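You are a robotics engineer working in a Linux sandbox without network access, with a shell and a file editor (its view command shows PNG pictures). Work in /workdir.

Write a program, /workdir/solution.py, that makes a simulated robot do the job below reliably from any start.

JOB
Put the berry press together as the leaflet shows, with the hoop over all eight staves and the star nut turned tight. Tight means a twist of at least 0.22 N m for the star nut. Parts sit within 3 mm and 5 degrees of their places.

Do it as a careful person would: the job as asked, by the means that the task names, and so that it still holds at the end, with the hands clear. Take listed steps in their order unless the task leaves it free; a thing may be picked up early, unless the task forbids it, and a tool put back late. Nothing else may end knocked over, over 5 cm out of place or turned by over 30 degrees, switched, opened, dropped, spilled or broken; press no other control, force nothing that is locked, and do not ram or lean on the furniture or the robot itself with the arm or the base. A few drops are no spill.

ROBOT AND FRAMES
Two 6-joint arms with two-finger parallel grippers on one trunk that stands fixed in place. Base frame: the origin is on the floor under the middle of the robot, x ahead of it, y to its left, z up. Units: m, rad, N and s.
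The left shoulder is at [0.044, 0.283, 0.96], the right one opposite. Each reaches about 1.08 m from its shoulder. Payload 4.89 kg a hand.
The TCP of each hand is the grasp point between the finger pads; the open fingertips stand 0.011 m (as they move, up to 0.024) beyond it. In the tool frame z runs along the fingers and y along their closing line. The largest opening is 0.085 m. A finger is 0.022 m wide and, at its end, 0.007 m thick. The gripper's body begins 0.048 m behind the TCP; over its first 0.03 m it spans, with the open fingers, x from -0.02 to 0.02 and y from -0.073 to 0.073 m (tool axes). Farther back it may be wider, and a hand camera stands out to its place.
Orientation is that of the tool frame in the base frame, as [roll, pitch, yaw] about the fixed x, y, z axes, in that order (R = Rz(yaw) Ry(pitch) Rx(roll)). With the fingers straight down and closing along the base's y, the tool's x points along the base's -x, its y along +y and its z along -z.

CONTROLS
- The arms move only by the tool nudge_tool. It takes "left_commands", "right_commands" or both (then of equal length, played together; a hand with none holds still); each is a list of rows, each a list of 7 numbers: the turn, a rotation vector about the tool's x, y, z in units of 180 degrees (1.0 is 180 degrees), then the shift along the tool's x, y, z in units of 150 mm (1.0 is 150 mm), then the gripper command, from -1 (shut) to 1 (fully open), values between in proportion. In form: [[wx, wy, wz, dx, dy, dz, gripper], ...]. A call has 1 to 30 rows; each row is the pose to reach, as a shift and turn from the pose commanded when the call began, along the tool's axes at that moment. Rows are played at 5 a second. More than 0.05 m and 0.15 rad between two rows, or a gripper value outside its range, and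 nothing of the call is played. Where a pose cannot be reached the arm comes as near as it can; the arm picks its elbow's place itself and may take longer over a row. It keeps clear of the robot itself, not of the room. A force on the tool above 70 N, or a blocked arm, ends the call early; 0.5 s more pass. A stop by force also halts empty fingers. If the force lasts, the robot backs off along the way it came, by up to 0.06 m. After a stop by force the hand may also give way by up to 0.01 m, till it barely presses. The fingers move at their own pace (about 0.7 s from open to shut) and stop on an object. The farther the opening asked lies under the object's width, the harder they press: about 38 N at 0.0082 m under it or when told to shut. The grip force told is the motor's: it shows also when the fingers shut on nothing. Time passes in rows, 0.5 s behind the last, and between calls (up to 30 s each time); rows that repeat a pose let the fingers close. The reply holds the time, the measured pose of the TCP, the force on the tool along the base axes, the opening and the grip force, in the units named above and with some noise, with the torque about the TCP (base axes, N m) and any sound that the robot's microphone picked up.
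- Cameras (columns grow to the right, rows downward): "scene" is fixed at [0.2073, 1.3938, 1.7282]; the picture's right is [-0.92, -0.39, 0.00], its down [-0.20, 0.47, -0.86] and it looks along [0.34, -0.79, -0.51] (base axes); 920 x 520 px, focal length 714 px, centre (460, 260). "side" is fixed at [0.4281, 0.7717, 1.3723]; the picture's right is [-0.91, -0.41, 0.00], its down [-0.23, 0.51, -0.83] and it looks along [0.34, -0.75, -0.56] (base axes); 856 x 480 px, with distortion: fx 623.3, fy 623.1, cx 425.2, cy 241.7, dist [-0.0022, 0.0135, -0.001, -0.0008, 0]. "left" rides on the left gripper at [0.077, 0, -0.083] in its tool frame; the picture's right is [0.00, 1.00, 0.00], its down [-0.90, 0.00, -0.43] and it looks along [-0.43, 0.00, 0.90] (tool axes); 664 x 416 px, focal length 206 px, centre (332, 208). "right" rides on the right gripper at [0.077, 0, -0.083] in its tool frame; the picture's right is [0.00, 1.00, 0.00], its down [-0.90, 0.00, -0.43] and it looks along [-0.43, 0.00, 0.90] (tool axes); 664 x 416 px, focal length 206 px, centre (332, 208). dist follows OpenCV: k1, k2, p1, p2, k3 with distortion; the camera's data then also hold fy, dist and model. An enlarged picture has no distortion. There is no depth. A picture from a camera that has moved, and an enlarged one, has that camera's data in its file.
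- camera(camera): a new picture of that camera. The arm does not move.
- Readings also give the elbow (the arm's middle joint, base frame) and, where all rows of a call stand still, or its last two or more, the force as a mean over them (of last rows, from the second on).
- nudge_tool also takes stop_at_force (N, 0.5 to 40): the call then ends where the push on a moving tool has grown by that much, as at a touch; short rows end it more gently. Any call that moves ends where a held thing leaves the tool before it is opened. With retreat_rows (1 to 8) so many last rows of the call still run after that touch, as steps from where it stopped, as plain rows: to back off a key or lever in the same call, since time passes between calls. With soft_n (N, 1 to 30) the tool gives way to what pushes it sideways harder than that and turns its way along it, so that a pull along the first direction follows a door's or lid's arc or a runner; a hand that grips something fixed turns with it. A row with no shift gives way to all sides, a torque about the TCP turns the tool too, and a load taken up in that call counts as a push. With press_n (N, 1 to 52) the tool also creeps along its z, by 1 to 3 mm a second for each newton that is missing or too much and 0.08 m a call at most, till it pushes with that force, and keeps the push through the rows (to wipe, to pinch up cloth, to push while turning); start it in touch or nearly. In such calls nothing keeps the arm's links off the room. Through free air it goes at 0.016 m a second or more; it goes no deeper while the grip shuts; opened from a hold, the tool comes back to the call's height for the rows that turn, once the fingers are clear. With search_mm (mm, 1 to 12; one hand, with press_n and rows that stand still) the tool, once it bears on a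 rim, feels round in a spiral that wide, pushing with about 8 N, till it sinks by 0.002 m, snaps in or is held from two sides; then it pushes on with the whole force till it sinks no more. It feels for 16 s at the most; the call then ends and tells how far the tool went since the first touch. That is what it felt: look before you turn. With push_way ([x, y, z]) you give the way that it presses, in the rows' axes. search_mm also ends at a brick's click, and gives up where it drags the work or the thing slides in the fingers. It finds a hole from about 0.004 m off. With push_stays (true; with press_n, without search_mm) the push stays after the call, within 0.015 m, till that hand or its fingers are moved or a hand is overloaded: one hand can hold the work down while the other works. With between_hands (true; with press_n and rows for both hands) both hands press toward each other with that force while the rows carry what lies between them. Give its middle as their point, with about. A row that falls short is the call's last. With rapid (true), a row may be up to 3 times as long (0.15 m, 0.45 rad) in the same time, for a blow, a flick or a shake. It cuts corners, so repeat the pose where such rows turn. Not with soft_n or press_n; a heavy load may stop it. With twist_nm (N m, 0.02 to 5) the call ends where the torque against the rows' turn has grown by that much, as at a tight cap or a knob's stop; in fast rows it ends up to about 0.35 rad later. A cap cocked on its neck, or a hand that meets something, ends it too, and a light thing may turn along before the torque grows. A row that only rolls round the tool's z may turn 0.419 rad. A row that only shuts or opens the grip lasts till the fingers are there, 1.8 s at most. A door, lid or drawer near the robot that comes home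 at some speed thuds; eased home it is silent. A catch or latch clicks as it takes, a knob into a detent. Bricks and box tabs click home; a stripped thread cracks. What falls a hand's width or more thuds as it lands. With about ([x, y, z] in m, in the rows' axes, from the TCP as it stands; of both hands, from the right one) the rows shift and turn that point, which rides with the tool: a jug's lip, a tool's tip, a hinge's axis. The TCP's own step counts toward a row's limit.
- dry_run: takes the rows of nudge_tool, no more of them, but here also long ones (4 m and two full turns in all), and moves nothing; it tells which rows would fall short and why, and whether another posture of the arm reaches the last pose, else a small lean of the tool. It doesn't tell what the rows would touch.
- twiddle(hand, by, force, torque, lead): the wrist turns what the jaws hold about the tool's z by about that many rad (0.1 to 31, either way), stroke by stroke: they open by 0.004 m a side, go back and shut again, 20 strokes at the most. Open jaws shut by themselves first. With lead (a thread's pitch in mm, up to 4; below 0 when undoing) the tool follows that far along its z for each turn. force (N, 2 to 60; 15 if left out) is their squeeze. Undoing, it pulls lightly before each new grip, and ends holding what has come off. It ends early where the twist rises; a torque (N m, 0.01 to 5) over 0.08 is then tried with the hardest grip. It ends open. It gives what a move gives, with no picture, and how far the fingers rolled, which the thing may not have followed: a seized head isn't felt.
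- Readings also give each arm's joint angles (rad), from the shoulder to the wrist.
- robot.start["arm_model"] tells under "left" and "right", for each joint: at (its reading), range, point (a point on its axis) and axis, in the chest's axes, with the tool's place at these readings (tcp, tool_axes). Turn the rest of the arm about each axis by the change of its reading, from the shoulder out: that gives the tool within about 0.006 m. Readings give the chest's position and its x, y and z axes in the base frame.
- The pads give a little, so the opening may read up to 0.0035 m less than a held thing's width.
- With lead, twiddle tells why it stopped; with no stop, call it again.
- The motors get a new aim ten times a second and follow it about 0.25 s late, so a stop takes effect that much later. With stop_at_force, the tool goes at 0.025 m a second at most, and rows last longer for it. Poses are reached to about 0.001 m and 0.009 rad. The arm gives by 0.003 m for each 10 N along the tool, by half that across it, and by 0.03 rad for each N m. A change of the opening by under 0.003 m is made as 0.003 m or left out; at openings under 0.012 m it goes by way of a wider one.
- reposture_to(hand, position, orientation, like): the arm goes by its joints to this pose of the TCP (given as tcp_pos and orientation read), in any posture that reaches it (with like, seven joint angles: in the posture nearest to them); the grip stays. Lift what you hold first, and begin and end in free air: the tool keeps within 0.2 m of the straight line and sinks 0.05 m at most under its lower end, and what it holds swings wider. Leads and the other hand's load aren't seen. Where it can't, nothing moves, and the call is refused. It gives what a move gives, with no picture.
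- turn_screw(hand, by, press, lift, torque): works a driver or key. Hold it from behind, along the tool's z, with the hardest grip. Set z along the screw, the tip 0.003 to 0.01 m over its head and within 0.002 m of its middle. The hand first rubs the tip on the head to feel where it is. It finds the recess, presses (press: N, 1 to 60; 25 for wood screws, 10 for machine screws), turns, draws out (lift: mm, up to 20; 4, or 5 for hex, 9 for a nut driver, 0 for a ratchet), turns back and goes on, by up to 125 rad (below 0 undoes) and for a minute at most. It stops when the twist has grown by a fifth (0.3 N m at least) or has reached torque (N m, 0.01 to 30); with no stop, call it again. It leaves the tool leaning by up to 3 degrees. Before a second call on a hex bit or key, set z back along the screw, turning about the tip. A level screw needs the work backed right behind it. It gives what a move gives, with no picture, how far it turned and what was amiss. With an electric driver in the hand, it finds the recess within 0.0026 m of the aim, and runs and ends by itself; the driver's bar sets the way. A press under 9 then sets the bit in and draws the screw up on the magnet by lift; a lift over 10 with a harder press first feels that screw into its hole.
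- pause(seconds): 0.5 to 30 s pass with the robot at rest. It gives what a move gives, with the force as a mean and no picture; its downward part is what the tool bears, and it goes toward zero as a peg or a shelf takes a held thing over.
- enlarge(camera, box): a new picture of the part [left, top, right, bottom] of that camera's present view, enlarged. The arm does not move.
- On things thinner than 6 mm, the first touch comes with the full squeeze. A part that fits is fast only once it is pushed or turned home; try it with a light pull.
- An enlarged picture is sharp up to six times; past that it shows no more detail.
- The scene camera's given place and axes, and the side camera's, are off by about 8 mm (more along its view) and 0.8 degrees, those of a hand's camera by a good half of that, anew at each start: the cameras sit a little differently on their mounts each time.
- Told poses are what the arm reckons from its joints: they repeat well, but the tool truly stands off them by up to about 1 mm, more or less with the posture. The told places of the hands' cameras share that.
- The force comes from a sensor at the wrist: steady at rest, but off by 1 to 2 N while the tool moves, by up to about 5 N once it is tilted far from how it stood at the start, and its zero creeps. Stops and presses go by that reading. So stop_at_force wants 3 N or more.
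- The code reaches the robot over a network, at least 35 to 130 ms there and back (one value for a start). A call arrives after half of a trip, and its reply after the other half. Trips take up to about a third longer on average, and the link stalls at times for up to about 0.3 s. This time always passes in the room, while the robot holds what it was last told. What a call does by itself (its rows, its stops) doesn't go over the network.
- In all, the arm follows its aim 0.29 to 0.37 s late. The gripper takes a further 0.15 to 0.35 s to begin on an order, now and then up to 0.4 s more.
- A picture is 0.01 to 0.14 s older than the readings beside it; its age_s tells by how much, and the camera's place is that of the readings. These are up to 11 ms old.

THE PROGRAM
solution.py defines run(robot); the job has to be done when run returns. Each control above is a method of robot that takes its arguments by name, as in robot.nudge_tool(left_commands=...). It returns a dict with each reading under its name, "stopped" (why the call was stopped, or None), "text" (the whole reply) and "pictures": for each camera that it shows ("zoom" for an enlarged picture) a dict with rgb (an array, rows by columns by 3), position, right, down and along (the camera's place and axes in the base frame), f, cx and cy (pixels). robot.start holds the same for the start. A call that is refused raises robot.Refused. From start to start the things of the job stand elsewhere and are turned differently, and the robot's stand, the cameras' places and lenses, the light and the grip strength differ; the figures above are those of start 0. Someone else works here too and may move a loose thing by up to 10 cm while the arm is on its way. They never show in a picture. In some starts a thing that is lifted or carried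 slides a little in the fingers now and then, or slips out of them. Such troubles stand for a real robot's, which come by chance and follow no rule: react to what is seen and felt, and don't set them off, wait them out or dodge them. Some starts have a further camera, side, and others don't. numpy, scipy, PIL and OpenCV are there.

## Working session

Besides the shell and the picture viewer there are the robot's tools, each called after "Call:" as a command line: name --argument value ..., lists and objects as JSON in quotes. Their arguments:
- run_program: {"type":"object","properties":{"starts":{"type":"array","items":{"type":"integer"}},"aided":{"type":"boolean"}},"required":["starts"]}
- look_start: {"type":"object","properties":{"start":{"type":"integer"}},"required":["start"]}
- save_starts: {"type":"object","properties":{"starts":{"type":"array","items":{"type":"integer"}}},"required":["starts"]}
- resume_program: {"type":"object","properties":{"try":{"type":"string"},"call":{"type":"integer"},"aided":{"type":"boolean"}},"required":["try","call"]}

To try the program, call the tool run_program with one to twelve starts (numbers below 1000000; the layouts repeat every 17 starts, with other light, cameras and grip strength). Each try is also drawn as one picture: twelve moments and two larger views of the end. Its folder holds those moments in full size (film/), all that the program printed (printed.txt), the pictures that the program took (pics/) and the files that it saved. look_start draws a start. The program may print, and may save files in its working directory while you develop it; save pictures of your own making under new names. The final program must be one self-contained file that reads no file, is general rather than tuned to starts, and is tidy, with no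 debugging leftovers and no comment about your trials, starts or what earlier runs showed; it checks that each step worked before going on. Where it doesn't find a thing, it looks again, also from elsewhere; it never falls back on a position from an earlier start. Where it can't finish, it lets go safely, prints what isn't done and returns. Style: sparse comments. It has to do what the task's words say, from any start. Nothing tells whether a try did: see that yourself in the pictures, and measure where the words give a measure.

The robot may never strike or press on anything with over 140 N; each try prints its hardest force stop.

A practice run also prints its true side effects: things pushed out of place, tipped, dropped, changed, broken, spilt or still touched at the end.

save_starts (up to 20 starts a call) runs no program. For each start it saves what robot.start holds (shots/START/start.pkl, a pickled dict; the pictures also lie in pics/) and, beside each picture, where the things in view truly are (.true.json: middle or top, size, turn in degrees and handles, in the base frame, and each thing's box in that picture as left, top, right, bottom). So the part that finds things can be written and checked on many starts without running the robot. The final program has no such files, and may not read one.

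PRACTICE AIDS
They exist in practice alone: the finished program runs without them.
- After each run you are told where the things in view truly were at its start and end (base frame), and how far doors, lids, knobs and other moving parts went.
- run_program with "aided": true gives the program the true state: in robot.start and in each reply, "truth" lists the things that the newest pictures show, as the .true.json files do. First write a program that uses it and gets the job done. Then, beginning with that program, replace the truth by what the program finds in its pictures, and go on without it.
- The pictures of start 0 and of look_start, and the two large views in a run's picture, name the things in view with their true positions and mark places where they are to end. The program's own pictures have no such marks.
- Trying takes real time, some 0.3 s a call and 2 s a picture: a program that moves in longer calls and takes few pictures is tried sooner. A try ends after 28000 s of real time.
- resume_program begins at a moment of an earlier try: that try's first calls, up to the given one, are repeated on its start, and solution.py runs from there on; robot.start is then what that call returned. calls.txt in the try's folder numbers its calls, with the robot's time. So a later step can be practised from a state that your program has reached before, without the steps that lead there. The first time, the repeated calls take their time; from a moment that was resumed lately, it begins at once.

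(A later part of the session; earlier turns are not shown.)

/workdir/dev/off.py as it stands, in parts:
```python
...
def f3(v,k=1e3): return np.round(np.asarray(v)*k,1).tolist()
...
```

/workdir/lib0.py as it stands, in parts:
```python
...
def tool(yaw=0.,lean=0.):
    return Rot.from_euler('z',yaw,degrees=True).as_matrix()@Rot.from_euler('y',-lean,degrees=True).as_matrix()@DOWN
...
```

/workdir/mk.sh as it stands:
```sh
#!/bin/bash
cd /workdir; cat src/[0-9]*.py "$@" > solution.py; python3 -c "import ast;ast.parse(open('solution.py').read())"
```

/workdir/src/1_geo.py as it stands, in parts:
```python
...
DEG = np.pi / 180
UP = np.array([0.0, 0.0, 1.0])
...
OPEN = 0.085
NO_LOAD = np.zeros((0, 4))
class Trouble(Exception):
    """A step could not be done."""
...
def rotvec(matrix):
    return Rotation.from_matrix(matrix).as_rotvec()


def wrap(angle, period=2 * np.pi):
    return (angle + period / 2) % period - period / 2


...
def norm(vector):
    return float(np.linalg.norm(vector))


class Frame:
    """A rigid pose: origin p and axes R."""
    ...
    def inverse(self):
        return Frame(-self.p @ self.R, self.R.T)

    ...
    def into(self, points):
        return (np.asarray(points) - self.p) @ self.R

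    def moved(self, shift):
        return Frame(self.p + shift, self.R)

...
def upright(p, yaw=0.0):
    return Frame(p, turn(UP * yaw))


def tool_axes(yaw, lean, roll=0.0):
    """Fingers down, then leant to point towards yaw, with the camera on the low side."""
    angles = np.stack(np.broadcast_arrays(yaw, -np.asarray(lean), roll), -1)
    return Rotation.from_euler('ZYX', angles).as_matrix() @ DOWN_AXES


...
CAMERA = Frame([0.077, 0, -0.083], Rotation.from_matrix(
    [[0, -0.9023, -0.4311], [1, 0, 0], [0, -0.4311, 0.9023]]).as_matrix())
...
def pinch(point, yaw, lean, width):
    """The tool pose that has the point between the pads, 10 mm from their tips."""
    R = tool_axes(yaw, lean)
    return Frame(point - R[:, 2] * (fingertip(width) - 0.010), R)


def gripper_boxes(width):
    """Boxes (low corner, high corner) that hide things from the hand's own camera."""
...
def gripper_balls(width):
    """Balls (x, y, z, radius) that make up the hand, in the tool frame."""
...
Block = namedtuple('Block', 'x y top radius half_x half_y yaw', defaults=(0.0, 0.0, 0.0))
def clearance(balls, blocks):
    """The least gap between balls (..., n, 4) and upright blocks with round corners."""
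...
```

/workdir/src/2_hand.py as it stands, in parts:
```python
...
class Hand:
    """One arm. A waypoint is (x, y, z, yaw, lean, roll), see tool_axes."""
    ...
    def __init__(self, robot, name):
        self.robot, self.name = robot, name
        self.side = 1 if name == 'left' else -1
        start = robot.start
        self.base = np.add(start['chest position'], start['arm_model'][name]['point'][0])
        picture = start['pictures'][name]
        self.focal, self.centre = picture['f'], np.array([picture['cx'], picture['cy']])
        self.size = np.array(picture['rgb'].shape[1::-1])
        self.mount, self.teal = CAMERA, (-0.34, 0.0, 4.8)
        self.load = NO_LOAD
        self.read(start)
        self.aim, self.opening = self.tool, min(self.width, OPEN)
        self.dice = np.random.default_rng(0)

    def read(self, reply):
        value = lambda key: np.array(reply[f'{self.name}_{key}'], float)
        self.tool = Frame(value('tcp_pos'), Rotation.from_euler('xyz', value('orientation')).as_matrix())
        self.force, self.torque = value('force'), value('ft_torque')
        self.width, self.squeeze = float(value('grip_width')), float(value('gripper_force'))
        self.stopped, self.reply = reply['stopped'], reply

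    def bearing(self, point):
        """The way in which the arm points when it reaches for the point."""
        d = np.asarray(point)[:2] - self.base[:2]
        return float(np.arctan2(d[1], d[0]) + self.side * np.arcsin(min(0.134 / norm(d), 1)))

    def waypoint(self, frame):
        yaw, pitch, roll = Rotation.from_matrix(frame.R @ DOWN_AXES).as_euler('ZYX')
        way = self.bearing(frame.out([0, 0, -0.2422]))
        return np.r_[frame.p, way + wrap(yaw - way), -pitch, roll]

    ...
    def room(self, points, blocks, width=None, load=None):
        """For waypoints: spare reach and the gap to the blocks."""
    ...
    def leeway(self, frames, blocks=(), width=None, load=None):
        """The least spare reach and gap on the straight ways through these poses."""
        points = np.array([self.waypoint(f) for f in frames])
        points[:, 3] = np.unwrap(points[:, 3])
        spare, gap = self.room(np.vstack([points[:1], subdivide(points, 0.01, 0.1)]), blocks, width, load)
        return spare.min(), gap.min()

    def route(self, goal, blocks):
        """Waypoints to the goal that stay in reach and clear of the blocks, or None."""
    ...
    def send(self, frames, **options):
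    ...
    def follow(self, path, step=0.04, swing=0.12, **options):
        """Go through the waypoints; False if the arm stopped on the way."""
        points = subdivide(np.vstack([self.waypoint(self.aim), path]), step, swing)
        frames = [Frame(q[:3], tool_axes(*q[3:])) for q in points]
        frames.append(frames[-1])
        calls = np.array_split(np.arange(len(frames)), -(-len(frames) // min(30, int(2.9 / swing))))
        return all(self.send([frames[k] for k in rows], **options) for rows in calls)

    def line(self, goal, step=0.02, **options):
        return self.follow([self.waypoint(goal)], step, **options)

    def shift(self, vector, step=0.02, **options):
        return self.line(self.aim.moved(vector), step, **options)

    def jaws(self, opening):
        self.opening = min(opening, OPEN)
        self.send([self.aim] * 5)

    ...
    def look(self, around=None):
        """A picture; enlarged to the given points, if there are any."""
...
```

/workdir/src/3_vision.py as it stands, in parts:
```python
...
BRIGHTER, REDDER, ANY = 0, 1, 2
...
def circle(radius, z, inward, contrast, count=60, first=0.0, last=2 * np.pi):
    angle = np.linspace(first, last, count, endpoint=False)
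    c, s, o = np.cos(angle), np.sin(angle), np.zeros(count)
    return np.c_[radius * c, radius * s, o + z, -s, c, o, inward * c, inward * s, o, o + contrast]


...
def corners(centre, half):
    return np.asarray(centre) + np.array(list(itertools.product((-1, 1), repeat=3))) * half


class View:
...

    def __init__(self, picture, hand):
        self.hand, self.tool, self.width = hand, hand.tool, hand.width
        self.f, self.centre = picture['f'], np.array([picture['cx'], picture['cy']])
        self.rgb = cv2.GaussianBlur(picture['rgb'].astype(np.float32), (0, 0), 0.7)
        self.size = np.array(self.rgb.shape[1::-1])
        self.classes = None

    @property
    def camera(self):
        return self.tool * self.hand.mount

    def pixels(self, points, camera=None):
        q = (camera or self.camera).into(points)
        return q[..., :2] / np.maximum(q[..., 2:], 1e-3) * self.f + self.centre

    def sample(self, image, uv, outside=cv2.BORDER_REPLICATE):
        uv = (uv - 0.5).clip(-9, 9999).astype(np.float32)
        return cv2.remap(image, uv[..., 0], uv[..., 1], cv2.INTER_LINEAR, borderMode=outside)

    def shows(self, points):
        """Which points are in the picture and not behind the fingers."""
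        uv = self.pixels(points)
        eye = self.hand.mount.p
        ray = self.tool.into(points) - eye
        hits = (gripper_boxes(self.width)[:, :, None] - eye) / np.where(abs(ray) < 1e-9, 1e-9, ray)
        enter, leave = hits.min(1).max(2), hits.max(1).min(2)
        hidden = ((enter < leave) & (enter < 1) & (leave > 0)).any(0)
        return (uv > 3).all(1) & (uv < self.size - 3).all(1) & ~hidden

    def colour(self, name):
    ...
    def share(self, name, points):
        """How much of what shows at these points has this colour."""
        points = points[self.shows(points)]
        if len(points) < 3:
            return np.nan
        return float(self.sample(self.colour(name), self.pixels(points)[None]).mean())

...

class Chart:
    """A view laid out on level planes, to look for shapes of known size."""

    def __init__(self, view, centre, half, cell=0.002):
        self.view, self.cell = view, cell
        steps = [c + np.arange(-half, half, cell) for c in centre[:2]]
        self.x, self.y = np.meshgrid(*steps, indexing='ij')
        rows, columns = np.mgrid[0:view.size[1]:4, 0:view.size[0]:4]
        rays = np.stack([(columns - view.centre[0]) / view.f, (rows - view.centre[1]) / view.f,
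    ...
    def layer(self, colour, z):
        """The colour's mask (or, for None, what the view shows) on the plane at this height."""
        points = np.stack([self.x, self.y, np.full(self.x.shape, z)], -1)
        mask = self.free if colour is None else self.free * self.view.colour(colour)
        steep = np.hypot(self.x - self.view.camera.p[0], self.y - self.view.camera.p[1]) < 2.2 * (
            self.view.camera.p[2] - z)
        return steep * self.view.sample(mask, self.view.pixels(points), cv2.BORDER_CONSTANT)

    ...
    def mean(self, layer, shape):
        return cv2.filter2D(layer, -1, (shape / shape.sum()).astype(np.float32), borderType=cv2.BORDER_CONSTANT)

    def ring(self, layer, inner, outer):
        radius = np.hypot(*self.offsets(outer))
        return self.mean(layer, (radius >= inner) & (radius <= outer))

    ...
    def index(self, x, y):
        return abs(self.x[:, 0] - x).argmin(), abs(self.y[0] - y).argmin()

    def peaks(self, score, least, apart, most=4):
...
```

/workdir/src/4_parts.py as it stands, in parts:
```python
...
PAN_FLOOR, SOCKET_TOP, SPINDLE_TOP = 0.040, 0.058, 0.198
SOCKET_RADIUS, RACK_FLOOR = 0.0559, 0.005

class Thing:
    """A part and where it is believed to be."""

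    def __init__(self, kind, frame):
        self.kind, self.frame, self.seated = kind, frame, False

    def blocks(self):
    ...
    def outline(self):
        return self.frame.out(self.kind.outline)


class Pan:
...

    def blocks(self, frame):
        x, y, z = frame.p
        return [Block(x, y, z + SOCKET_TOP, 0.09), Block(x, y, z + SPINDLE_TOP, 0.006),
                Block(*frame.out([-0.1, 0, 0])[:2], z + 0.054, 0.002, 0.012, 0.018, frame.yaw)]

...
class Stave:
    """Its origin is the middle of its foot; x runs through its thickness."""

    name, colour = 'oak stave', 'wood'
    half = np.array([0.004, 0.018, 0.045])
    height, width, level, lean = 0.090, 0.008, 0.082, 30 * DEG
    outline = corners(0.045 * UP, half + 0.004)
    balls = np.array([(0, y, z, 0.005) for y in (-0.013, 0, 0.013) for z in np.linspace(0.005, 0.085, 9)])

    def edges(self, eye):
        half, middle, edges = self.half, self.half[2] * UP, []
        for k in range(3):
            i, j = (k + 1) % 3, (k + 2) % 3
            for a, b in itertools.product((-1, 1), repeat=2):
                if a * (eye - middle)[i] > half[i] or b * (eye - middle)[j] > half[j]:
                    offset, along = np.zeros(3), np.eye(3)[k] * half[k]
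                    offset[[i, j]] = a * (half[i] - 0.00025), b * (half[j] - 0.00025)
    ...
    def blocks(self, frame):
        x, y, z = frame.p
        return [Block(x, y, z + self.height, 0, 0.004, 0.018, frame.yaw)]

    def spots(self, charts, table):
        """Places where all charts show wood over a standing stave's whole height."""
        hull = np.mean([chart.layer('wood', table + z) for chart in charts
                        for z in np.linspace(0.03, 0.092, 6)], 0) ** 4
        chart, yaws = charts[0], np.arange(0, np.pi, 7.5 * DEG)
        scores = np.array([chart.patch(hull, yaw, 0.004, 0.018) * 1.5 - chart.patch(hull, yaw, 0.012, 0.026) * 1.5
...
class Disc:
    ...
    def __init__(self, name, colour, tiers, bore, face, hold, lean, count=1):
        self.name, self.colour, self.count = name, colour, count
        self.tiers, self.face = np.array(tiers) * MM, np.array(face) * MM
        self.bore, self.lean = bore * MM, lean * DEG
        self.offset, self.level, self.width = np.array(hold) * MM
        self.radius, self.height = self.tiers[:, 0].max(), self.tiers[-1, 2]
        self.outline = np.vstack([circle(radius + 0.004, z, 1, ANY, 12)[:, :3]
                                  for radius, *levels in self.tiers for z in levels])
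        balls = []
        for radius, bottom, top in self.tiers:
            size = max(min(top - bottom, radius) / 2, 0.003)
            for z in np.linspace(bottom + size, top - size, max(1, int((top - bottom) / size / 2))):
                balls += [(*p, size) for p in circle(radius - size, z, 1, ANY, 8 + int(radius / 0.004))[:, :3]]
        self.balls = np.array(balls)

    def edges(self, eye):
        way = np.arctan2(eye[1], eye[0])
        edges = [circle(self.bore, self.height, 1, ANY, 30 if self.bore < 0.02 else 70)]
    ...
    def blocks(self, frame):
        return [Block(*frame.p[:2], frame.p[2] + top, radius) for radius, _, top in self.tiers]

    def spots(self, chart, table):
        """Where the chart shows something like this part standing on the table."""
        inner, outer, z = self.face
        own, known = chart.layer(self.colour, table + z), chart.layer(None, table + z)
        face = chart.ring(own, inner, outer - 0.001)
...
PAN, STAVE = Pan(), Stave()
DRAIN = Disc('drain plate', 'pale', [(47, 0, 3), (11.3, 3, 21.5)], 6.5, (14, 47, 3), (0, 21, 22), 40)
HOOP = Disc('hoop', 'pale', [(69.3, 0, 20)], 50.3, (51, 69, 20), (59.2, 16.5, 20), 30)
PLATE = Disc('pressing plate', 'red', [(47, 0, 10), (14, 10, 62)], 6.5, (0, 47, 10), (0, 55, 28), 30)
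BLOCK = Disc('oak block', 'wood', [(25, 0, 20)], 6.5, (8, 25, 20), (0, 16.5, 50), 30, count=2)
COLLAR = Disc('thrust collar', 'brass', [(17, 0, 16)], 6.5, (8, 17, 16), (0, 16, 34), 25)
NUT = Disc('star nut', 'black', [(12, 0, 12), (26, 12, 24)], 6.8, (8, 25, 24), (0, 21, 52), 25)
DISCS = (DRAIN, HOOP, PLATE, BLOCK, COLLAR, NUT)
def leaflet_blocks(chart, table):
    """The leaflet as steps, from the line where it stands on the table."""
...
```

View /tmp/m.png

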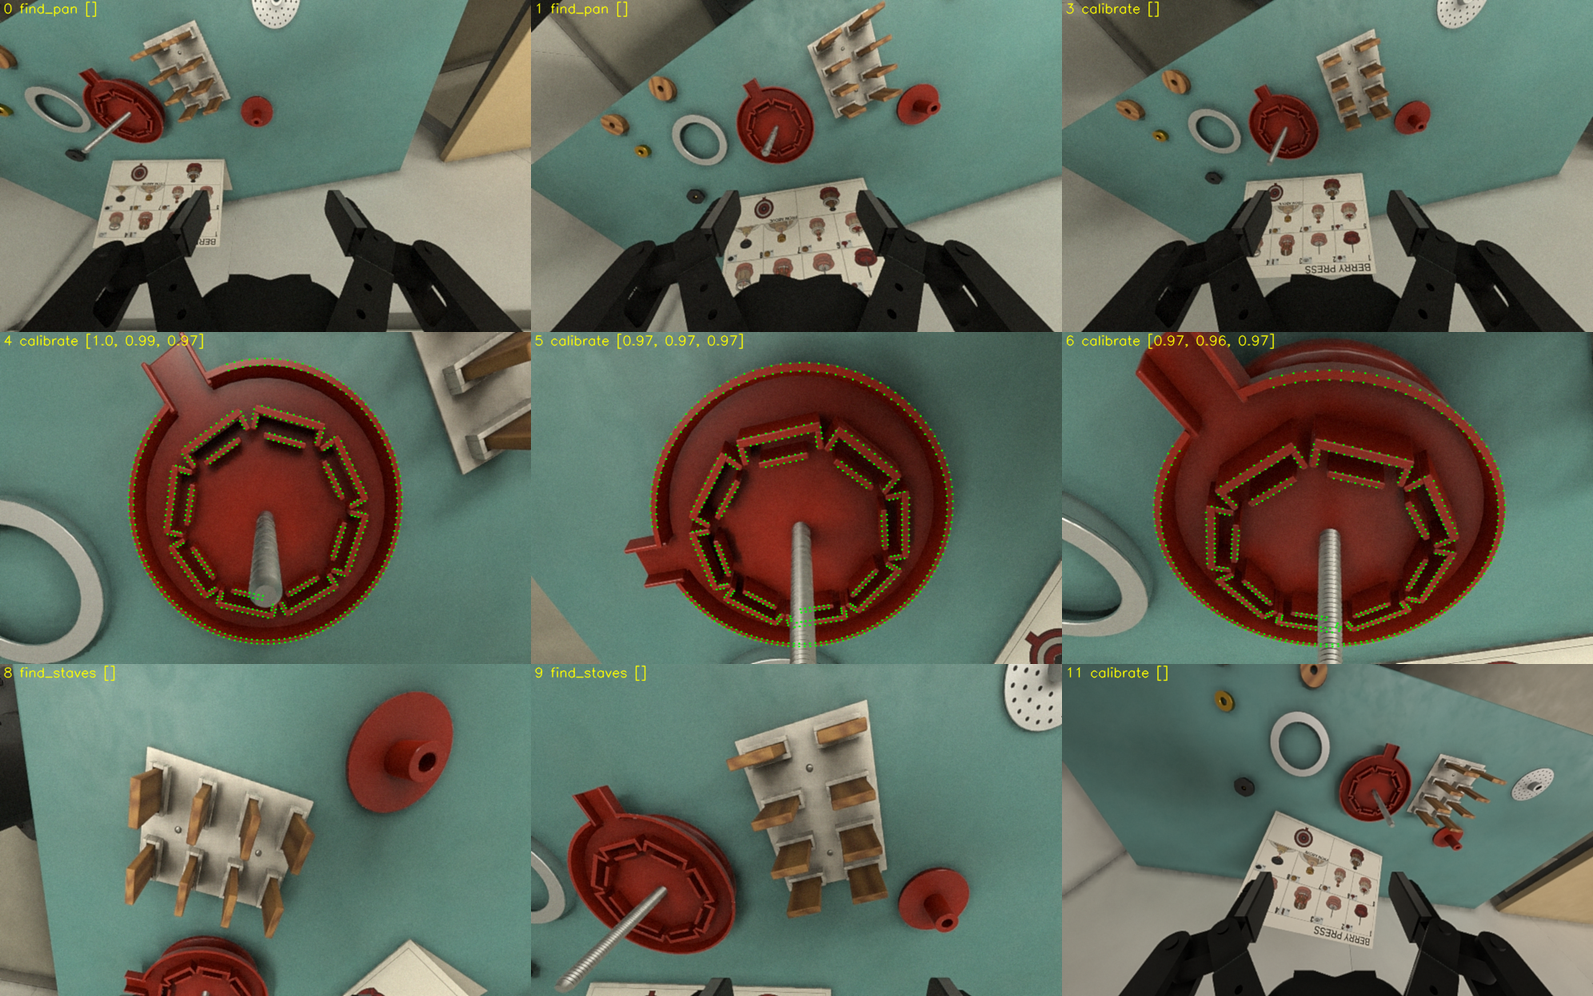

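```bash
cd /workdir; python3 - <<'E'
s=open('src/3_vision.py').read()
s=s.replace("""        self.classes = None

""","""        self.classes, self.screens = None, []

""")
s=s.replace("""        \"\"\"Which points are in the picture and not behind the fingers.\"\"\"
        uv = self.pixels(points)
        eye = self.hand.mount.p
        ray = self.tool.into(points) - eye
        hits = (gripper_boxes(self.width)[:, :, None] - eye) / np.where(abs(ray) < 1e-9, 1e-9, ray)
        enter, leave = hits.min(1).max(2), hits.max(1).min(2)
        hidden = ((enter < leave) & (enter < 1) & (leave > 0)).any(0)
        return (uv > 3).all(1) & (uv < self.size - 3).all(1) & ~hidden
""","""        \"\"\"Which points are in the picture, and not behind the fingers or the screens (frame, boxes).\"\"\"
        uv = self.pixels(points)
        shown = (uv > 3).all(1) & (uv < self.size - 3).all(1)
        for frame, boxes in [(self.tool, gripper_boxes(self.width)), *self.screens]:
            eye = frame.into(self.camera.p)
            ray = frame.into(points) - eye
            hits = (boxes[:, :, None] - eye) / np.where(abs(ray) < 1e-9, 1e-9, ray)
            enter, leave = hits.min(1).max(2), hits.max(1).min(2)
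            shown &= ~((enter < leave) & (enter < 1) & (leave > 0)).any(0)
        return shown
""")
open('src/3_vision.py','w').write(s)

s=open('src/4_parts.py').read()
s=s.replace("""    outline = corners(0.045 * UP, half + 0.004)
""","""    outline = corners(0.045 * UP, half + 0.004)
    boxes = outline[None, [0, -1]] * 0.5 + corners(0.045 * UP, half)[None, [0, -1]] * 0.5
""")
s=s.replace("""        return [Block(x, y, z + self.height, 0, 0.004, 0.018, frame.yaw)]
""","""        return [Block(x, y, z + self.height, 0, 0.004, 0.018, frame.yaw)]

    def pinches(self, frame, lean):
        \"\"\"Pairs of the part's pose, turned to suit the hand, and the tool's pose in it.\"\"\"
        hold = pinch(self.level * UP, np.pi / 2, lean, self.width)
        return [(frame * upright([0, 0, 0], flip), hold) for flip in (0, np.pi)]
""")
s=s.replace("""        return [Block(*frame.p[:2], frame.p[2] + top, radius) for radius, _, top in self.tiers]
""","""        return [Block(*frame.p[:2], frame.p[2] + top, radius) for radius, _, top in self.tiers]

    def pinches(self, frame, lean):
        holds = [pinch(np.array([0, side, self.level]), 0, lean, self.width) for side in {self.offset, -self.offset}]
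        return [(upright(frame.p, yaw * DEG), hold) for hold in holds for yaw in range(0, 360, 10)]
""")
s=s.replace("""        self.balls = np.array(balls)
""","""        self.balls = np.array(balls)
        self.boxes = np.array([[[-r * a, -r * b, bottom], [r * a, r * b, top]] for r, bottom, top in self.tiers
                               for a, b in ((1, 0.4), (0.75, 0.75), (0.4, 1))])
""")
s=s.replace("""        self.kind, self.frame, self.seated = kind, frame, False
""","""        self.kind, self.frame, self.score, self.seated = kind, frame, score, False
""").replace("def __init__(self, kind, frame):","def __init__(self, kind, frame, score=1.0):")
open('src/4_parts.py','w').write(s)
s=open('src/2_hand.py').read()
s=s.replace("""        self.load = NO_LOAD
""","""        self.held, self.grip = None, None
""")
s=s.replace("""    def bearing(self""","""    @property
    def load(self):
        \"\"\"Balls that make up the held part, in the tool frame.\"\"\"
        if self.held is None:
            return NO_LOAD
        balls = self.held.kind.balls
        return np.c_[self.grip.out(balls[:, :3]), balls[:, 3]]

    def bearing(self""")
open('src/2_hand.py','w').write(s)
E
cat > src/5_cell.py <<'E'
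# ------------------------------------------------------------------ the workplace

class Cell:
    """What is known of the table, and the ways to look at it."""

    def __init__(self, robot):
        self.hands = [Hand(robot, 'left'), Hand(robot, 'right')]
        self.pan, self.things, self.fixtures = None, [], []

    @property
    def table(self):
        return self.pan.frame.p[2]

    def blocks(self, *without):
        without += tuple(hand.held for hand in self.hands)
        return self.fixtures + [b for thing in self.things if thing not in without for b in thing.blocks()]

    def loose(self, kind):
        return [thing for thing in self.things if thing.kind is kind and not thing.seated]

    def seated(self, kind):
        return [thing for thing in self.things if thing.kind is kind and thing.seated]

    def nearest_first(self, point):
        return sorted(self.hands, key=lambda hand: norm(hand.base - point))

    # -------------------------------------------------------------- free moves

    def travel(self, hand, goal):
        """Move through free air; False if there is no way or the arm stopped."""
        path = hand.route(goal, self.blocks())
        return path is not None and hand.follow(path)

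    def park(self, hand):
        place = hand.base + [0.36, 0.14 * hand.side, 0.16]
        return norm(hand.aim.p - place) < 0.01 or self.travel(
            hand, Frame(place, tool_axes(hand.bearing(place), 10 * DEG)))

    def go(self, hand, goal):
        for other in self.hands:
            if other is not hand and not self.park(other):
                raise Trouble(f'the {other.name} hand cannot get out of the way')
        return self.travel(hand, goal)

    def vantage(self, hand, target, side=0.0, slant=20.0, distance=0.3):
        """Aim the camera at the target, from as near to this side, slant and distance as it can."""
        grid = np.array(list(itertools.product(range(-5, 6), range(-2, 8), range(-1, 4))))
        yaw = hand.bearing(target) + (side + 15 * grid[:, 0]) * DEG
        tilt = (slant + 5 * grid[:, 1]) * DEG
        ray = np.c_[np.sin(tilt) * np.cos(yaw), np.sin(tilt) * np.sin(yaw), -np.cos(tilt)]
        axes = tool_axes(yaw, tilt - 8 * DEG)
        places = target - (distance + 0.03 * grid[:, 2:]) * ray - axes @ CAMERA.p
        spare, gap = hand.room(np.c_[places, yaw, tilt - 8 * DEG, 0 * yaw], self.blocks())
        usable = [k for k in np.argsort((grid ** 2).sum(1)) if spare[k] > 0.01 and gap[k] > 0.03]
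        return any(self.go(hand, Frame(places[k], axes[k])) for k in usable[:3])

    def screen(self, view, thing):
        """Tell the view which other parts may hide this one."""
        view.screens = [(other.frame, other.kind.boxes) for other in self.things
                        if other not in (thing, self.pan) and norm(other.frame.p - thing.frame.p) < 0.25]
        return view

    # -------------------------------------------------------------- finding things

    def survey(self):
        self.find_pan()
        overviews = []
        for hand in self.hands:
            self.calibrate(hand)
            if not self.vantage(hand, self.pan.frame.p + [0, 0.18 * hand.side, 0], 15 * hand.side, 25, 0.48):
                raise Trouble(f'the {hand.name} hand cannot look over the table')
            overviews.append(hand.look())
        chart = Chart(overviews[0], self.pan.frame.p + [0.15, 0, 0], 0.5, 0.005)
        self.fixtures = [Block(0, 0, self.table + 0.1, 9)] + leaflet_blocks(chart, self.table)
        self.find_staves(overviews[0])
        self.fixtures[0] = Block(0, 0, self.table, 9)
        for view in overviews:
            self.scan(view, self.pan.frame.p + [0, 0.25 * view.hand.side, 0], 0.36)

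    def find_pan(self):
        for hand, ahead in itertools.product(self.hands, (0.45, 0.35, 0.6)):
            place = hand.base + [ahead, -0.08 * hand.side, 0.18]
            if not self.go(hand, Frame(place, tool_axes(-0.3 * hand.side, 20 * DEG))):
                continue
            score, spot = PAN.spot(Chart(hand.look(), [0.7, 0], 0.5, 0.005), np.arange(0.55, 0.95, 0.01))
            if score < 0.5:
                continue
            self.fixtures = [Block(0, 0, spot[2] + SPINDLE_TOP, 9)]
            if not self.vantage(hand, spot + SOCKET_TOP * UP, slant=10, distance=0.33):
                continue
            chart = Chart(hand.look(), spot, 0.2)
            score, spot = PAN.spot(chart, spot[2] + np.arange(-0.06, 0.061, 0.005))
            if score < 0.6:
                continue
            offsets = chart.x - spot[0] + 1j * (chart.y - spot[1])
            spout = (chart.layer('red', spot[2] + 0.05) * offsets)[abs(abs(offsets) - 0.106) < 0.006].sum()
            frame = upright(spot, np.angle(-spout))
            view = hand.look(frame.out(PAN.outline))
            frame, _ = fit([view], lambda eye: PAN.rim, frame, [0.01, 0.01, 0.02, 0, 0, 0], (10, 6, 3, 1.5))
            frame, quality = best_fit(view, PAN, [upright(frame.p, frame.yaw + k * 5 * DEG) for k in range(-4, 5)],
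                                      [0.002] * 3 + [0, 0, 0.05], (2, 1.2, 0.7))
            if quality > 0.65:
                self.pan = Thing(PAN, frame)
                self.things = [self.pan]
                return
        raise Trouble('the press pan was not found')

    def calibrate(self, hand):
        """Measure the pan and the camera's mount together."""
        for _ in range(2):
            views = [hand.look(self.pan.outline())
                     for stand in ((0, 10, 0.28), (-70, 30, 0.26), (0, 45, 0.24), (70, 30, 0.26))
                     if self.vantage(hand, self.pan.frame.out(SOCKET_TOP * UP), *stand)]
            if len(views) < 3:
                continue
            frame, _ = fit(views, lambda eye: PAN.rim, self.pan.frame, [0.01] * 3 + [0] * 3, (12, 6, 3, 1.5), True)
            frame, quality = fit(views, PAN.edges, frame, [0.01] * 3 + [0, 0, 0.05], (2, 1.2, 0.7, 0.5), True)
            if quality > 0.75:
                self.pan.frame = frame
                return
            hand.mount = CAMERA
        raise Trouble(f'the {hand.name} camera could not be calibrated')

    def find_staves(self, overview):
        hand, chart = overview.hand, Chart(overview, self.pan.frame.p, 0.45, 0.005)
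        wood = chart.ring(chart.layer('wood', self.table + 0.06), 0, 0.09)
        for _, x, y in chart.peaks(wood * chart.ring(chart.layer('table', self.table), 0.14, 0.18), 0.01, 0.15, 2):
            centre = np.array([x, y, self.table + 0.05])
            views = [hand.look(corners(centre, [0.11, 0.09, 0.045])) for side in (50, 0, -60)
                     if self.vantage(hand, centre, side, 20, 0.3)]
            spots = STAVE.spots([Chart(view, centre, 0.16) for view in views], self.table) if views else []
            if len(spots) == 8:
                staves = [Thing(STAVE, frame) for _, frame in spots]
                self.things += staves
                for stave in staves:
                    stave.frame, stave.score = fit([self.screen(view, stave) for view in views], STAVE.above_rack,
                                                   stave.frame, [0.003, 0.003, 0.0003, 0, 0, 0.1])
                self.fixtures += [Block(*s.frame.p[:2], self.table + RACK_TOP, 0.005, 0.004, 0.018, s.frame.yaw)
                                  for s in staves]
                return
        raise Trouble('the eight staves were not found')

    def scan(self, view, centre, half):
        """Bring the places of the loose round parts up to date with this view."""
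        chart = Chart(view, centre, half)
        taken = self.fixtures[1:] + self.pan.blocks()
        for kind in DISCS:
            seen = [Thing(kind, frame, score) for score, frame in kind.spots(chart, self.table)
                    if clearance(np.array([[*frame.p, 0.8 * kind.radius]]), taken) > 0]
            for old in self.loose(kind):
                again = [new for new in seen if norm(new.frame.p - old.frame.p) < kind.radius]
                covered = abs(old.frame.p - centre)[:2].max() < half - kind.radius
                if again or (covered and view.share('table', old.frame.out(kind.spread)) > 0.8):
                    self.things.remove(old)
            self.things += seen
            for surplus in sorted(self.loose(kind), key=lambda t: -t.score)[kind.count - len(self.seated(kind)):]:
                self.things.remove(surplus)

    def locate(self, kind):
        """Find a loose round part of this kind and measure its place from above."""
        sweep = [self.pan.frame.p + [x, y, 0] for y in (-0.22, 0.22, -0.45, 0.45, 0) for x in (-0.1, 0.1)]
        for attempt in range(3 + len(sweep)):
            known = sorted(self.loose(kind), key=lambda t: -t.score)
            if not known and not sweep:
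                break
            centre = known[0].frame.p if known else sweep.pop(0)
            for hand in self.nearest_first(centre):
                if self.vantage(hand, centre, 0, 20, 0.27 if known else 0.36):
                    break
            else:
                continue
            self.scan(hand.look(), centre, 0.2)
            for thing in sorted(self.loose(kind), key=lambda t: norm(t.frame.p - centre))[:1]:
                if norm(thing.frame.p - centre) < 0.06:
                    view = self.screen(hand.look(thing.outline()), thing)
                    thing.frame, quality = fit([view], kind.edges, thing.frame, [0.005, 0.005, 0.0003, 0, 0, 0],
                                               (6, 3, 2, 1.2, 0.7))
                    if quality > 0.45:
                        return thing
                    self.things.remove(thing)
        raise Trouble(f'the {kind.name} was not found')


E
cat > src/6_job.py <<'E'
# ------------------------------------------------------------------ the job

Plan = namedtuple('Plan', 'merit hand thing frame hold')


def merit(spare, gap, twist):
    """How good a pose is, by spare reach, gap and the turn of the wrist; below 0 if it won't do."""
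    if spare < 0.003 or gap < 0.001:
        return -1.0
    return 2 + min(spare, 0.03) / 0.03 + 2 * min(gap, 0.02) / 0.02 - 0.4 * abs(twist)


class Job(Cell):

    def rate(self, hand, tool, rise, blocks, width):
        """The merit of going straight down to this pose from so high above."""
        way = hand.waypoint(tool)
        spare, gap = hand.leeway([tool, tool.moved(rise * UP)], blocks, width, NO_LOAD)
        return merit(spare, gap, wrap(way[3] - hand.bearing(tool.p)))

    def best_seat(self, hand, kind, hold, seats, rise):
        """Of the poses that the part may end in, the one that suits this hold best."""
        blocks = self.blocks()[1:]
        return max(((self.rate(hand, seat * hold, rise, blocks, kind.width + 0.008), seat) for seat in seats),
                   key=lambda rated: rated[0])

    def plan(self, things, seats, rise):
        """The hand, part and hold that suit both the picking and the placing."""
        kind = things[0].kind
        for extra in (0, 5, 10):
            plans, placing = [], {}
            for hand, thing in itertools.product(self.hands, things):
                blocks = self.blocks(thing)[1:]
                for frame, hold in kind.pinches(thing.frame, kind.lean + extra * DEG):
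                    picking = self.rate(hand, frame * hold, 0.06, blocks, kind.width + kind.play)
                    if picking > 0:
                        key = hand, round(hold.p[1], 3)
                        if key not in placing:
                            placing[key] = self.best_seat(hand, kind, hold, seats, rise)[0]
                        if placing[key] > 0:
                            plans.append(Plan(picking + placing[key] - 3 * abs(thing.frame.p[1] - hand.base[1])
                                              - self.in_shade(thing, frame * hold), hand, thing, frame, hold))
            if plans:
                return max(plans, key=lambda plan: plan.merit)
        raise Trouble(f'no hand can bring the {kind.name} to its place')

    def in_shade(self, thing, tool):
        """Whether a stave stands between the camera and the thing."""
        between = (2 * thing.frame.p + (tool * CAMERA).p * 3) / 5
        return any(norm((other.frame.p - between)[:2]) < 0.02 for other in self.loose(STAVE) if other is not thing)

    def pick(self, plan):
        """Take the part and lift it clear. False if it was not where it had been seen."""
        hand, thing, kind = plan.hand, plan.thing, plan.thing.kind
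        thing.frame = plan.frame
        hand.opening = min(kind.width + kind.play, OPEN)
        if not self.go(hand, (thing.frame * plan.hold).moved(0.045 * UP)):
            return False
        view = self.screen(hand.look(thing.outline()), thing)
        frame, quality = fit([view], kind.above_rack if kind is STAVE else kind.edges, thing.frame,
                             [0.002, 0.002, 0.0005, 0, 0, 0.02 if kind is STAVE else 0])
        if quality < 0.35:
            return False
        thing.frame, tool = frame, frame * plan.hold
        if not (hand.line(tool.moved(0.025 * UP)) and hand.line(tool, 0.005, stop_at_force=8)):
            hand.shift(0.05 * UP)
            return False
        hand.jaws(0)
        if abs(hand.width - kind.width) > 0.004:
            hand.jaws(kind.width + kind.play)
            hand.shift(0.05 * UP)
            return False
        grip = hand.tool.inverse() * frame
        centred = plan.hold.inverse()
        hand.held, hand.grip = thing, Frame([grip.p[0], centred.p[1], grip.p[2]], centred.R)
        return hand.shift(0.03 * UP, 0.01)

    def measure_held(self, hand):
        """Measure how the part sits in the fingers."""
        thing, kind = hand.held, hand.held.kind
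        thing.frame = hand.tool * hand.grip
        view = self.screen(hand.look(thing.outline()), thing)
        doubt = [0.001, 0.002, 0.002, 0.02, 0.01, 0.003] if kind is STAVE else [0.002, 0.001, 0.002, 0.01, 0.03, 0]
        thing.frame, quality = fit([view], kind.edges, thing.frame, doubt)
        hand.grip = hand.tool.inverse() * thing.frame
        return quality

    def measure_pan(self, hand):
        view = self.screen(hand.look(self.pan.outline()), self.pan)
        frame, _ = fit([view], lambda eye: PAN.rim, self.pan.frame, [0.002] * 3 + [0] * 3, (4, 2, 1))
        frame, quality = fit([view], PAN.edges, frame, [0.001] * 3 + [0, 0, 0.005], (1.2, 0.7, 0.5))
        if quality > 0.4:
            self.pan.frame = frame
        return quality

    def release(self, hand, rise):
        thing = hand.held
        thing.frame, hand.held = hand.tool * hand.grip, None
        hand.jaws(thing.kind.width + 0.008)
        hand.shift(rise * UP)

    def stack_height(self):
        return PAN_FLOOR + sum(t.kind.height for t in self.things if t.seated and t.kind not in (STAVE, HOOP))

    def thread(self, kind):
        """Bring a round part down the spindle to its seat."""
        level = PAN_FLOOR + STAVE.height - 0.017 if kind is HOOP else self.stack_height()
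        rise = SPINDLE_TOP + 0.012 - level
        seats = [upright(self.pan.frame.out(level * UP), yaw * DEG) for yaw in range(0, 360, 10)]
        while True:
            plan = self.plan([self.locate(kind)], seats, rise)
            if self.pick(plan):
                break
        hand, thing = plan.hand, plan.thing
        yaw = self.best_seat(hand, kind, plan.hold, seats, rise)[1].yaw
        at = lambda height: upright(self.pan.frame.out(height * UP), yaw) * hand.grip.inverse()
        self.go(hand, at(SPINDLE_TOP + 0.012))
        self.measure_held(hand)
        self.measure_pan(hand)
        hand.line(at(SPINDLE_TOP + 0.004))
        if kind is NUT:
            return hand
        hand.line(at(SPINDLE_TOP - 0.012), 0.002, stop_at_force=5)
        hand.line(at(level + 0.005), 0.005, stop_at_force=8)
        hand.line(at(level - 0.003), 0.001, stop_at_force=4)
        self.release(hand, rise)
        thing.seated = True

    def socket(self, k):
        return self.pan.frame * upright([0, 0, 0], k * np.pi / 4) * Frame([SOCKET_RADIUS, 0, PAN_FLOOR])

    def set_stave(self, k):
        flips = [upright([0, 0, 0], flip) for flip in (0, np.pi)]
        seats = [self.socket(k) * flip for flip in flips]
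        while True:
            plan = self.plan(self.loose(STAVE), seats, 0.04)
            if self.pick(plan):
                break
        hand, thing = plan.hand, plan.thing
        flip = flips[seats.index(self.best_seat(hand, STAVE, plan.hold, seats, 0.04)[1])]
        at = lambda height, out=0.0: self.socket(k) * Frame([out, 0, height]) * flip * hand.grip.inverse()
        self.go(hand, at(0.032, 0.01))
        self.measure_held(hand)
        self.measure_pan(hand)
        hand.line(at(0.021), 0.005)
        self.insert(hand, at)
        self.release(hand, 0.04)
        thing.seated = True

    def insert(self, hand, at):
        if not hand.line(at(0.005), 0.001, stop_at_force=4):
            hand.send([hand.aim] * 3, press_n=8, search_mm=3, push_way=(-UP @ hand.aim.R).tolist())
        else:
            hand.line(at(-0.003), 0.001, stop_at_force=4)


E
python3 - <<'E'
s=open('/workdir/src/4_parts.py').read()
s=s.replace("SOCKET_RADIUS, RACK_FLOOR = 0.0559, 0.005","SOCKET_RADIUS, RACK_FLOOR, RACK_TOP = 0.0559, 0.005, 0.025")
s=s.replace("height, width, level, lean = 0.090, 0.008, 0.082, 30 * DEG","height, width, play, level, lean = 0.090, 0.008, 0.014, 0.082, 30 * DEG")
s=s.replace("""    def blocks(self, frame):
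        x, y, z = frame.p
        return [Block(x, y, z + self.height""","""    def above_rack(self, eye):
        edges = self.edges(eye)
        return edges[edges[:, 2] > RACK_TOP + 0.005]

    def blocks(self, frame):
        x, y, z = frame.p
        return [Block(x, y, z + self.height""")
s=s.replace("""        self.radius, self.height = self.tiers""","""        self.play = 0.018
        self.spread = circle(self.face[:2].mean(), self.face[2], 1, ANY, 16)[:, :3]
        self.radius, self.height = self.tiers""")
open('/workdir/src/4_parts.py','w').write(s)
s=open('/workdir/src/3_vision.py').read()
s=s.replace("""class Chart:""","""def best_fit(view, kind, guesses, doubt, reaches):
    return max((fit([view], kind.edges, guess, doubt, reaches) for guess in guesses), key=lambda found: found[1])


class Chart:""")
open('/workdir/src/3_vision.py','w').write(s)
E
cat >> dev/wrap.py <<'E'
KINDS = {k.name: k for k in (PAN, STAVE, *DISCS)}
CALLS = [0]
class Counted:
    def __init__(s, r): s.r = r; s.start = r.start; s.Refused = r.Refused
    def __getattr__(s, name):
        def call(**kw):
            out = getattr(s.r, name)(**kw); CALLS[0] += 1
            if 'left_tcp_pos' in out: s.last = out
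            if out.get('truth'): s.truth = out['truth']
            return out
        return call
def pack(f): return None if f is None else (f.p.tolist(), f.R.tolist())
def unpack(f): return None if f is None else Frame(*f)
def save_state(c, tag):
    st = dict(calls=CALLS[0], things=[(t.kind.name, pack(t.frame), float(t.score), t.seated) for t in c.things],
              fixtures=[[float(x) for x in b] for b in c.fixtures],
              hands=[dict(base=h.base.tolist(), focal=h.focal, centre=h.centre.tolist(), size=h.size.tolist(), mount=pack(h.mount), teal=list(h.teal),
                          aim=pack(h.aim), opening=float(h.opening), grip=pack(h.grip), held=c.things.index(h.held) if h.held else None) for h in c.hands])
    open(f'state_{tag}.txt', 'w').write(repr(st))
def restore(robot, st):
    c = Job.__new__(Job); CALLS[0] = st['calls']
    c.things = []
    for name, f, score, seated in st['things']:
        t = Thing(KINDS[name], unpack(f), score); t.seated = seated; c.things.append(t)
    c.pan = c.things[0]; c.fixtures = [Block(*b) for b in st['fixtures']]; c.hands = []
    reply = robot.start if 'left_tcp_pos' in robot.start else robot.pause(seconds=0.5)
    for name, d in zip(('left', 'right'), st['hands']):
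        h = Hand.__new__(Hand); h.robot, h.name, h.side = robot, name, 1 if name == 'left' else -1
        h.base, h.focal, h.centre, h.size = np.array(d['base']), d['focal'], np.array(d['centre']), np.array(d['size'])
        h.mount, h.teal, h.aim, h.opening, h.grip = unpack(d['mount']), d['teal'], unpack(d['aim']), d['opening'], unpack(d['grip'])
        h.held = None if d['held'] is None else c.things[d['held']]
        h.dice = np.random.default_rng(0); h.read(reply); c.hands.append(h)
    return c
TRACE = open('trace.txt', 'w')
def trace(*a): print(*a, file=TRACE); TRACE.flush()
_send = Hand.send
def _traced_send(self, frames, **o):
    ok = _send(self, frames, **o)
    fr = sys._getframe(1); names = []
    while fr and len(names) < 2:
        if fr.f_code.co_name not in ('<genexpr>', 'follow', 'line', 'shift', 'travel', 'go', '<lambda>'): names.append(fr.f_code.co_name)
        fr = fr.f_back
    trace(CALLS[0], self.name[0], '/'.join(names[::-1]), 't', self.reply['time'], 'n', len(frames), 'at', f3(self.tool.p), 'err', f3(self.tool.p - frames[-1].p),
          np.round(rotvec(self.tool.R @ frames[-1].R.T) / DEG, 2).tolist(), 'F', self.force.tolist(), 'T', self.torque.tolist(), 'w', f3(self.width), {k: v for k, v in o.items() if k != 'push_way'} or '', self.stopped or '', '' if ok else 'NOT OK',
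          ' | '.join(l for l in self.reply['text'].split('\n') if not l.startswith(('left', 'right', 'time', 'chest', 'truth'))))
    return ok
Hand.send = _traced_send
_fit2 = fit
def fit(views, model, frame, *a, **k):
    out, q = _fit2(views, model, frame, *a, **k)
    d = frame.inverse() * out
    trace('   fit', sys._getframe(1).f_code.co_name, [getattr(v, 'n', None) for v in views], 'q %.2f' % q, 'at', f3(out.p), 'moved', f3(d.p), np.round(rotvec(d.R) / DEG, 2).tolist())
    return out, q
def begin(robot):
    robot = Counted(robot)
    return restore(robot, STATE) if 'STATE' in globals() else Job(robot)
E
cat > res.sh <<'E'
#!/bin/bash
# ./res.sh RUN TAG test.py : build a solution that resumes from that saved state
cd /workdir; (echo; echo -n "STATE = "; cat runs/$1/state_$2.txt; echo) > /tmp/state.py
./mk.sh dev/wrap.py /tmp/state.py $3; grep -o "'calls': [0-9]*" /tmp/state.py
E
chmod +x res.sh
cat > /tmp/plan.py <<'E'
exec(open('/workdir/dev/off.py').read().split("if __name__")[0])
import json,time
class R: pass
NAMES={'drain plate':DRAIN,'basket hoop':HOOP,'pressing plate':PLATE,'oak block':BLOCK,'thrust collar':COLLAR,'star nut':NUT,'oak stave':STAVE}
def make(s):
    r=R(); r.start=pickle.load(open(f'/workdir/shots/{s}/start.pkl','rb'))
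    j=Job(r); seen={}
    for s2 in (s,s+17,s+34):
      for f in glob.glob(f'/workdir/shots/{s2}/pics/*.true.json'):
        for t in json.load(open(f))['things']: seen[(t['name'],tuple(t['centre']))]=t
      if s2==s: own=dict(seen)
    seen=own
    st=np.array([k[1] for k in seen if k[0]=='oak stave'])
    ax=[(.7665,.05),(.7165,.05),(.8665,0),(.6665,.15),(.7165,0),(.7665,.05),(.8165,.1),(.7665,.05),(.7665,0),(.5665,-.05),(.8665,.05),(.7665,-.05),(.8165,.05),(.8165,.05),(.8165,.05),(.8165,.1),(.7665,0)][s%17]
    j.pan=Thing(PAN,upright([*ax,.74])); j.things=[j.pan]; j.fixtures=[Block(0,0,.74,9)]
    for (n,c),t in seen.items():
        if n in NAMES and n!='oak stave': j.things.append(Thing(NAMES[n],upright([c[0],c[1],.74])))
    for i in range(4):
        for k in range(2):
            j.things.append(Thing(STAVE,upright([ax[0]-.0995+.046*i,ax[1]+.17+.07*k,.745])))
            j.fixtures.append(Block(*j.things[-1].frame.p[:2],.765,.005,.004,.018,0))
    return j
def lean(h): return round(np.arccos(-h.R[2,2])/DEG)
if __name__=='__main__':
  for s in range(17):
    j=make(s); out=[]; t0=time.time()
    for kind in (DRAIN,STAVE,HOOP,PLATE,BLOCK,BLOCK,COLLAR,NUT):
        if kind is STAVE:
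            for k in (7,0,1,6,2,5,3,4):
                seats=[j.socket(k)*upright([0,0,0],f) for f in(0,np.pi)]
                try: p=j.plan(j.loose(STAVE),seats,.04)
                except Trouble: out.append(f's{k}:NONE'); continue
                m,seat=j.best_seat(p.hand,STAVE,p.hold,seats,.04)
                out.append(f's{k}{p.hand.name[0]}{lean(p.hold) if lean(p.hold)!=30 else ""}'); p.thing.frame=seat; p.thing.seated=True
            continue
        if not j.loose(kind): out.append(kind.name[:4]+'?'); continue
        level=PAN_FLOOR+.073 if kind is HOOP else j.stack_height(); rise=SPINDLE_TOP+.012-level
        seats=[upright(j.pan.frame.out(level*UP),y*DEG) for y in range(0,360,10)]
        try: p=j.plan(j.loose(kind)[:1],seats,rise)
        except Trouble: out.append(kind.name[:4]+':NONE'); j.loose(kind)[0].frame=seats[0]; j.loose(kind)[0].seated=True; continue
        m,seat=j.best_seat(p.hand,kind,p.hold,seats,rise)
        out.append(f'{kind.name[:4]}:{p.hand.name[0]}{lean(p.hold)}({m:.1f})'); p.thing.frame=seat; p.thing.seated=True
    print(s,' '.join(out),round(time.time()-t0,1))
E
python3 /tmp/plan.py
```

```text
0 drai:NONE s7l s0l s1l s6l s2l s5l s3l s4l hoop:r30(3.6) pres:NONE oak :NONE oak :r30(3.8) thru:r25(3.4) star:r25(4.8) 3.0
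1 drai:NONE s7l s0l s1l s6l s2l s5l s3l s4l hoop:r30(3.6) pres:NONE oak :NONE oak :r30(3.8) thru:r25(3.4) star:r25(4.8) 2.8
2 drai:NONE s7r s0l35 s1l s6l s2l s5l s3l s4l hoop:r30(3.5) pres:NONE oak :NONE oak :r30(3.9) thru:r25(3.4) star:r25(4.8) 2.7
3 drai:NONE s7l s0l s1l s6l s2l s5l s3l s4l hoop:r30(3.5) pres:NONE oak :NONE oak :r30(3.8) thru:r25(3.4) star:r25(4.8) 2.7
4 drai:NONE s7l s0l s1l s6l s2l s5l s3l s4l hoop:r30(3.6) pres:NONE oak :NONE oak :r30(3.8) thru:r25(3.4) star:r25(4.8) 2.8
5 drai:NONE s7l s0l s1l s6l s2l s5l s3l s4l hoop:r30(3.6) pres:NONE oak :NONE oak :r30(3.8) thru:r25(3.4) star:r25(4.8) 2.6
6 drai:NONE s7l s0l s1l s6l s2l s5l s3l s4l hoop:r30(3.6) pres:NONE oak :NONE oak :r30(3.8) thru:r25(3.4) star:r25(4.8) 2.7
7 drai:NONE s7l s0l s1l s6l s2l s5l s3l s4l hoop:r30(3.6) pres:NONE oak :NONE oak :r30(3.8) thru:r25(3.4) star:r25(4.8) 2.7
8 drai:NONE s7l s0l s1l s6l s2l s5l s3l s4l hoop:r30(3.6) pres:NONE oak :NONE oak :r30(3.9) thru:r25(3.4) star:r25(4.8) 2.7
9 drai:NONE s7l s0l s1l s6l s2l s5l s3l s4l hoop:r30(3.5) pres:NONE oak :NONE oak :r30(3.8) thru:r25(3.4) star:r25(4.8) 3.1
10 drai:NONE s7l s0l s1l s6l s2l s5l s3l s4l hoop:r30(3.6) pres:NONE oak :NONE oak :r30(3.9) thru:r25(3.4) star:r25(4.8) 2.8
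11 drai:NONE s7l s0l s1l s6l s2l s5l s3l s4l hoop:r30(3.5) pres:NONE oak :NONE oak :r30(3.8) thru:r25(3.4) star:r25(4.8) 2.6
12 drai:NONE s7l s0l s1l s6l s2l s5l s3l s4l hoop:r30(3.6) pres:NONE oak :NONE oak :r30(3.8) thru:l25(3.4) star:r25(4.8) 2.3
13 drai:NONE s7l s0l s1l s6l s2l s5l s3l s4l hoop:r30(3.6) pres:NONE oak :NONE oak :r30(3.8) thru:r25(3.4) star:r25(4.8) 2.6
14 drai:NONE s7l s0l s1l s6l s2l s5l s3l s4l hoop:r30(3.6) pres:NONE oak :NONE oak :r30(3.8) thru:r25(3.4) star:r25(4.8) 2.7
15 drai:NONE s7l s0l s1l s6l s2l s5l s3l s4l hoop:r30(3.6) pres:NONE oak :NONE oak :r30(3.8) thru:r25(3.4) star:r25(4.8) 2.6
16 drai:NONE s7l s0l s1l s6l s2l s5l s3l s4l hoop:r30(3.6) pres:NONE oak :NONE oak :r30(3.9) thru:r25(3.4) star:r25(4.8) 2.9
```

```bash
cat > /tmp/b.py <<'E'
exec(open('/tmp/plan.py').read().split("if __name__=='__main__':\n  for s")[0])
j=make(0); h=j.hands[0]
for kind,level in ((DRAIN,.04),(PLATE,.0615),(BLOCK,.1235),(BLOCK,.1435),(COLLAR,.1635),(NUT,.1795)):
    for ln in (kind.lean/DEG-5,kind.lean/DEG,kind.lean/DEG+5):
        fr,hold=kind.pinches(upright(j.pan.frame.out(level*UP)),ln*DEG)[0]
        B=gripper_balls(kind.width+.008); best=[]
        for dz in np.linspace(0,.05,11):
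            t=(fr*hold).moved(dz*UP); W=np.c_[t.out(B[:,:3]),B[:,3]]
            g=clearance(W[:,None,:],j.pan.blocks()); best.append((round(g.min()*1e3,1),f3(B[g.argmin()]),dz))
        t=upright([0,0,0])*hold; W=np.c_[t.out(B[:,:3]),B[:,3]]
        print(kind.name,ln,min(best),'lowest',f3((W[:,2]-W[:,3]).min()))
E
python3 /tmp/b.py
```

```text
drain plate 35.0 (np.float64(-7.0), [5.0, -21.0, 17.1, 7.0], np.float64(0.0)) lowest 8.3
drain plate 40.0 (np.float64(-7.0), [5.0, -21.0, 17.1, 7.0], np.float64(0.0)) lowest 8.1
drain plate 45.0 (np.float64(-7.0), [5.0, -21.0, 17.1, 7.0], np.float64(0.0)) lowest 8.0
pressing plate 24.999999999999996 (np.float64(6.7), [0.0, -26.0, -25.5, 18.0], np.float64(0.0)) lowest 42.9
pressing plate 29.999999999999996 (np.float64(8.4), [0.0, -26.0, -25.5, 18.0], np.float64(0.0)) lowest 42.7
pressing plate 35.0 (np.float64(10.2), [0.0, -26.0, -25.5, 18.0], np.float64(0.0)) lowest 42.4
oak block 24.999999999999996 (np.float64(9.8), [0.0, 0.0, -70.0, 22.0], np.float64(0.0)) lowest 5.2
oak block 29.999999999999996 (np.float64(14.2), [0.0, 0.0, -70.0, 22.0], np.float64(0.0)) lowest 4.9
oak block 35.0 (np.float64(19.0), [0.0, 0.0, -70.0, 22.0], np.float64(0.0)) lowest 4.7
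oak block 24.999999999999996 (np.float64(16.6), [0.0, -37.0, -29.0, 18.0], np.float64(0.0)) lowest 5.2
oak block 29.999999999999996 (np.float64(18.0), [0.0, -37.0, -29.0, 18.0], np.float64(0.0)) lowest 4.9
oak block 35.0 (np.float64(19.4), [0.0, -37.0, -29.0, 18.0], np.float64(0.0)) lowest 4.7
thrust collar 20.0 (np.float64(13.6), [0.0, -29.0, -26.2, 18.0], np.float64(0.0)) lowest 4.4
thrust collar 25.0 (np.float64(14.0), [-5.0, -27.0, 4.8, 7.0], np.float64(0.0)) lowest 4.1
thrust collar 30.0 (np.float64(14.0), [-5.0, -27.0, 4.8, 7.0], np.float64(0.0)) lowest 3.8
star nut 20.0 (np.float64(23.2), [5.0, 36.0, 12.5, 7.0], np.float64(0.0)) lowest 10.1
star nut 25.0 (np.float64(23.2), [5.0, -36.0, 12.5, 7.0], np.float64(0.0)) lowest 9.8
star nut 30.0 (np.float64(23.1), [5.0, -36.0, 12.5, 7.0], np.float64(0.0)) lowest 9.5
```

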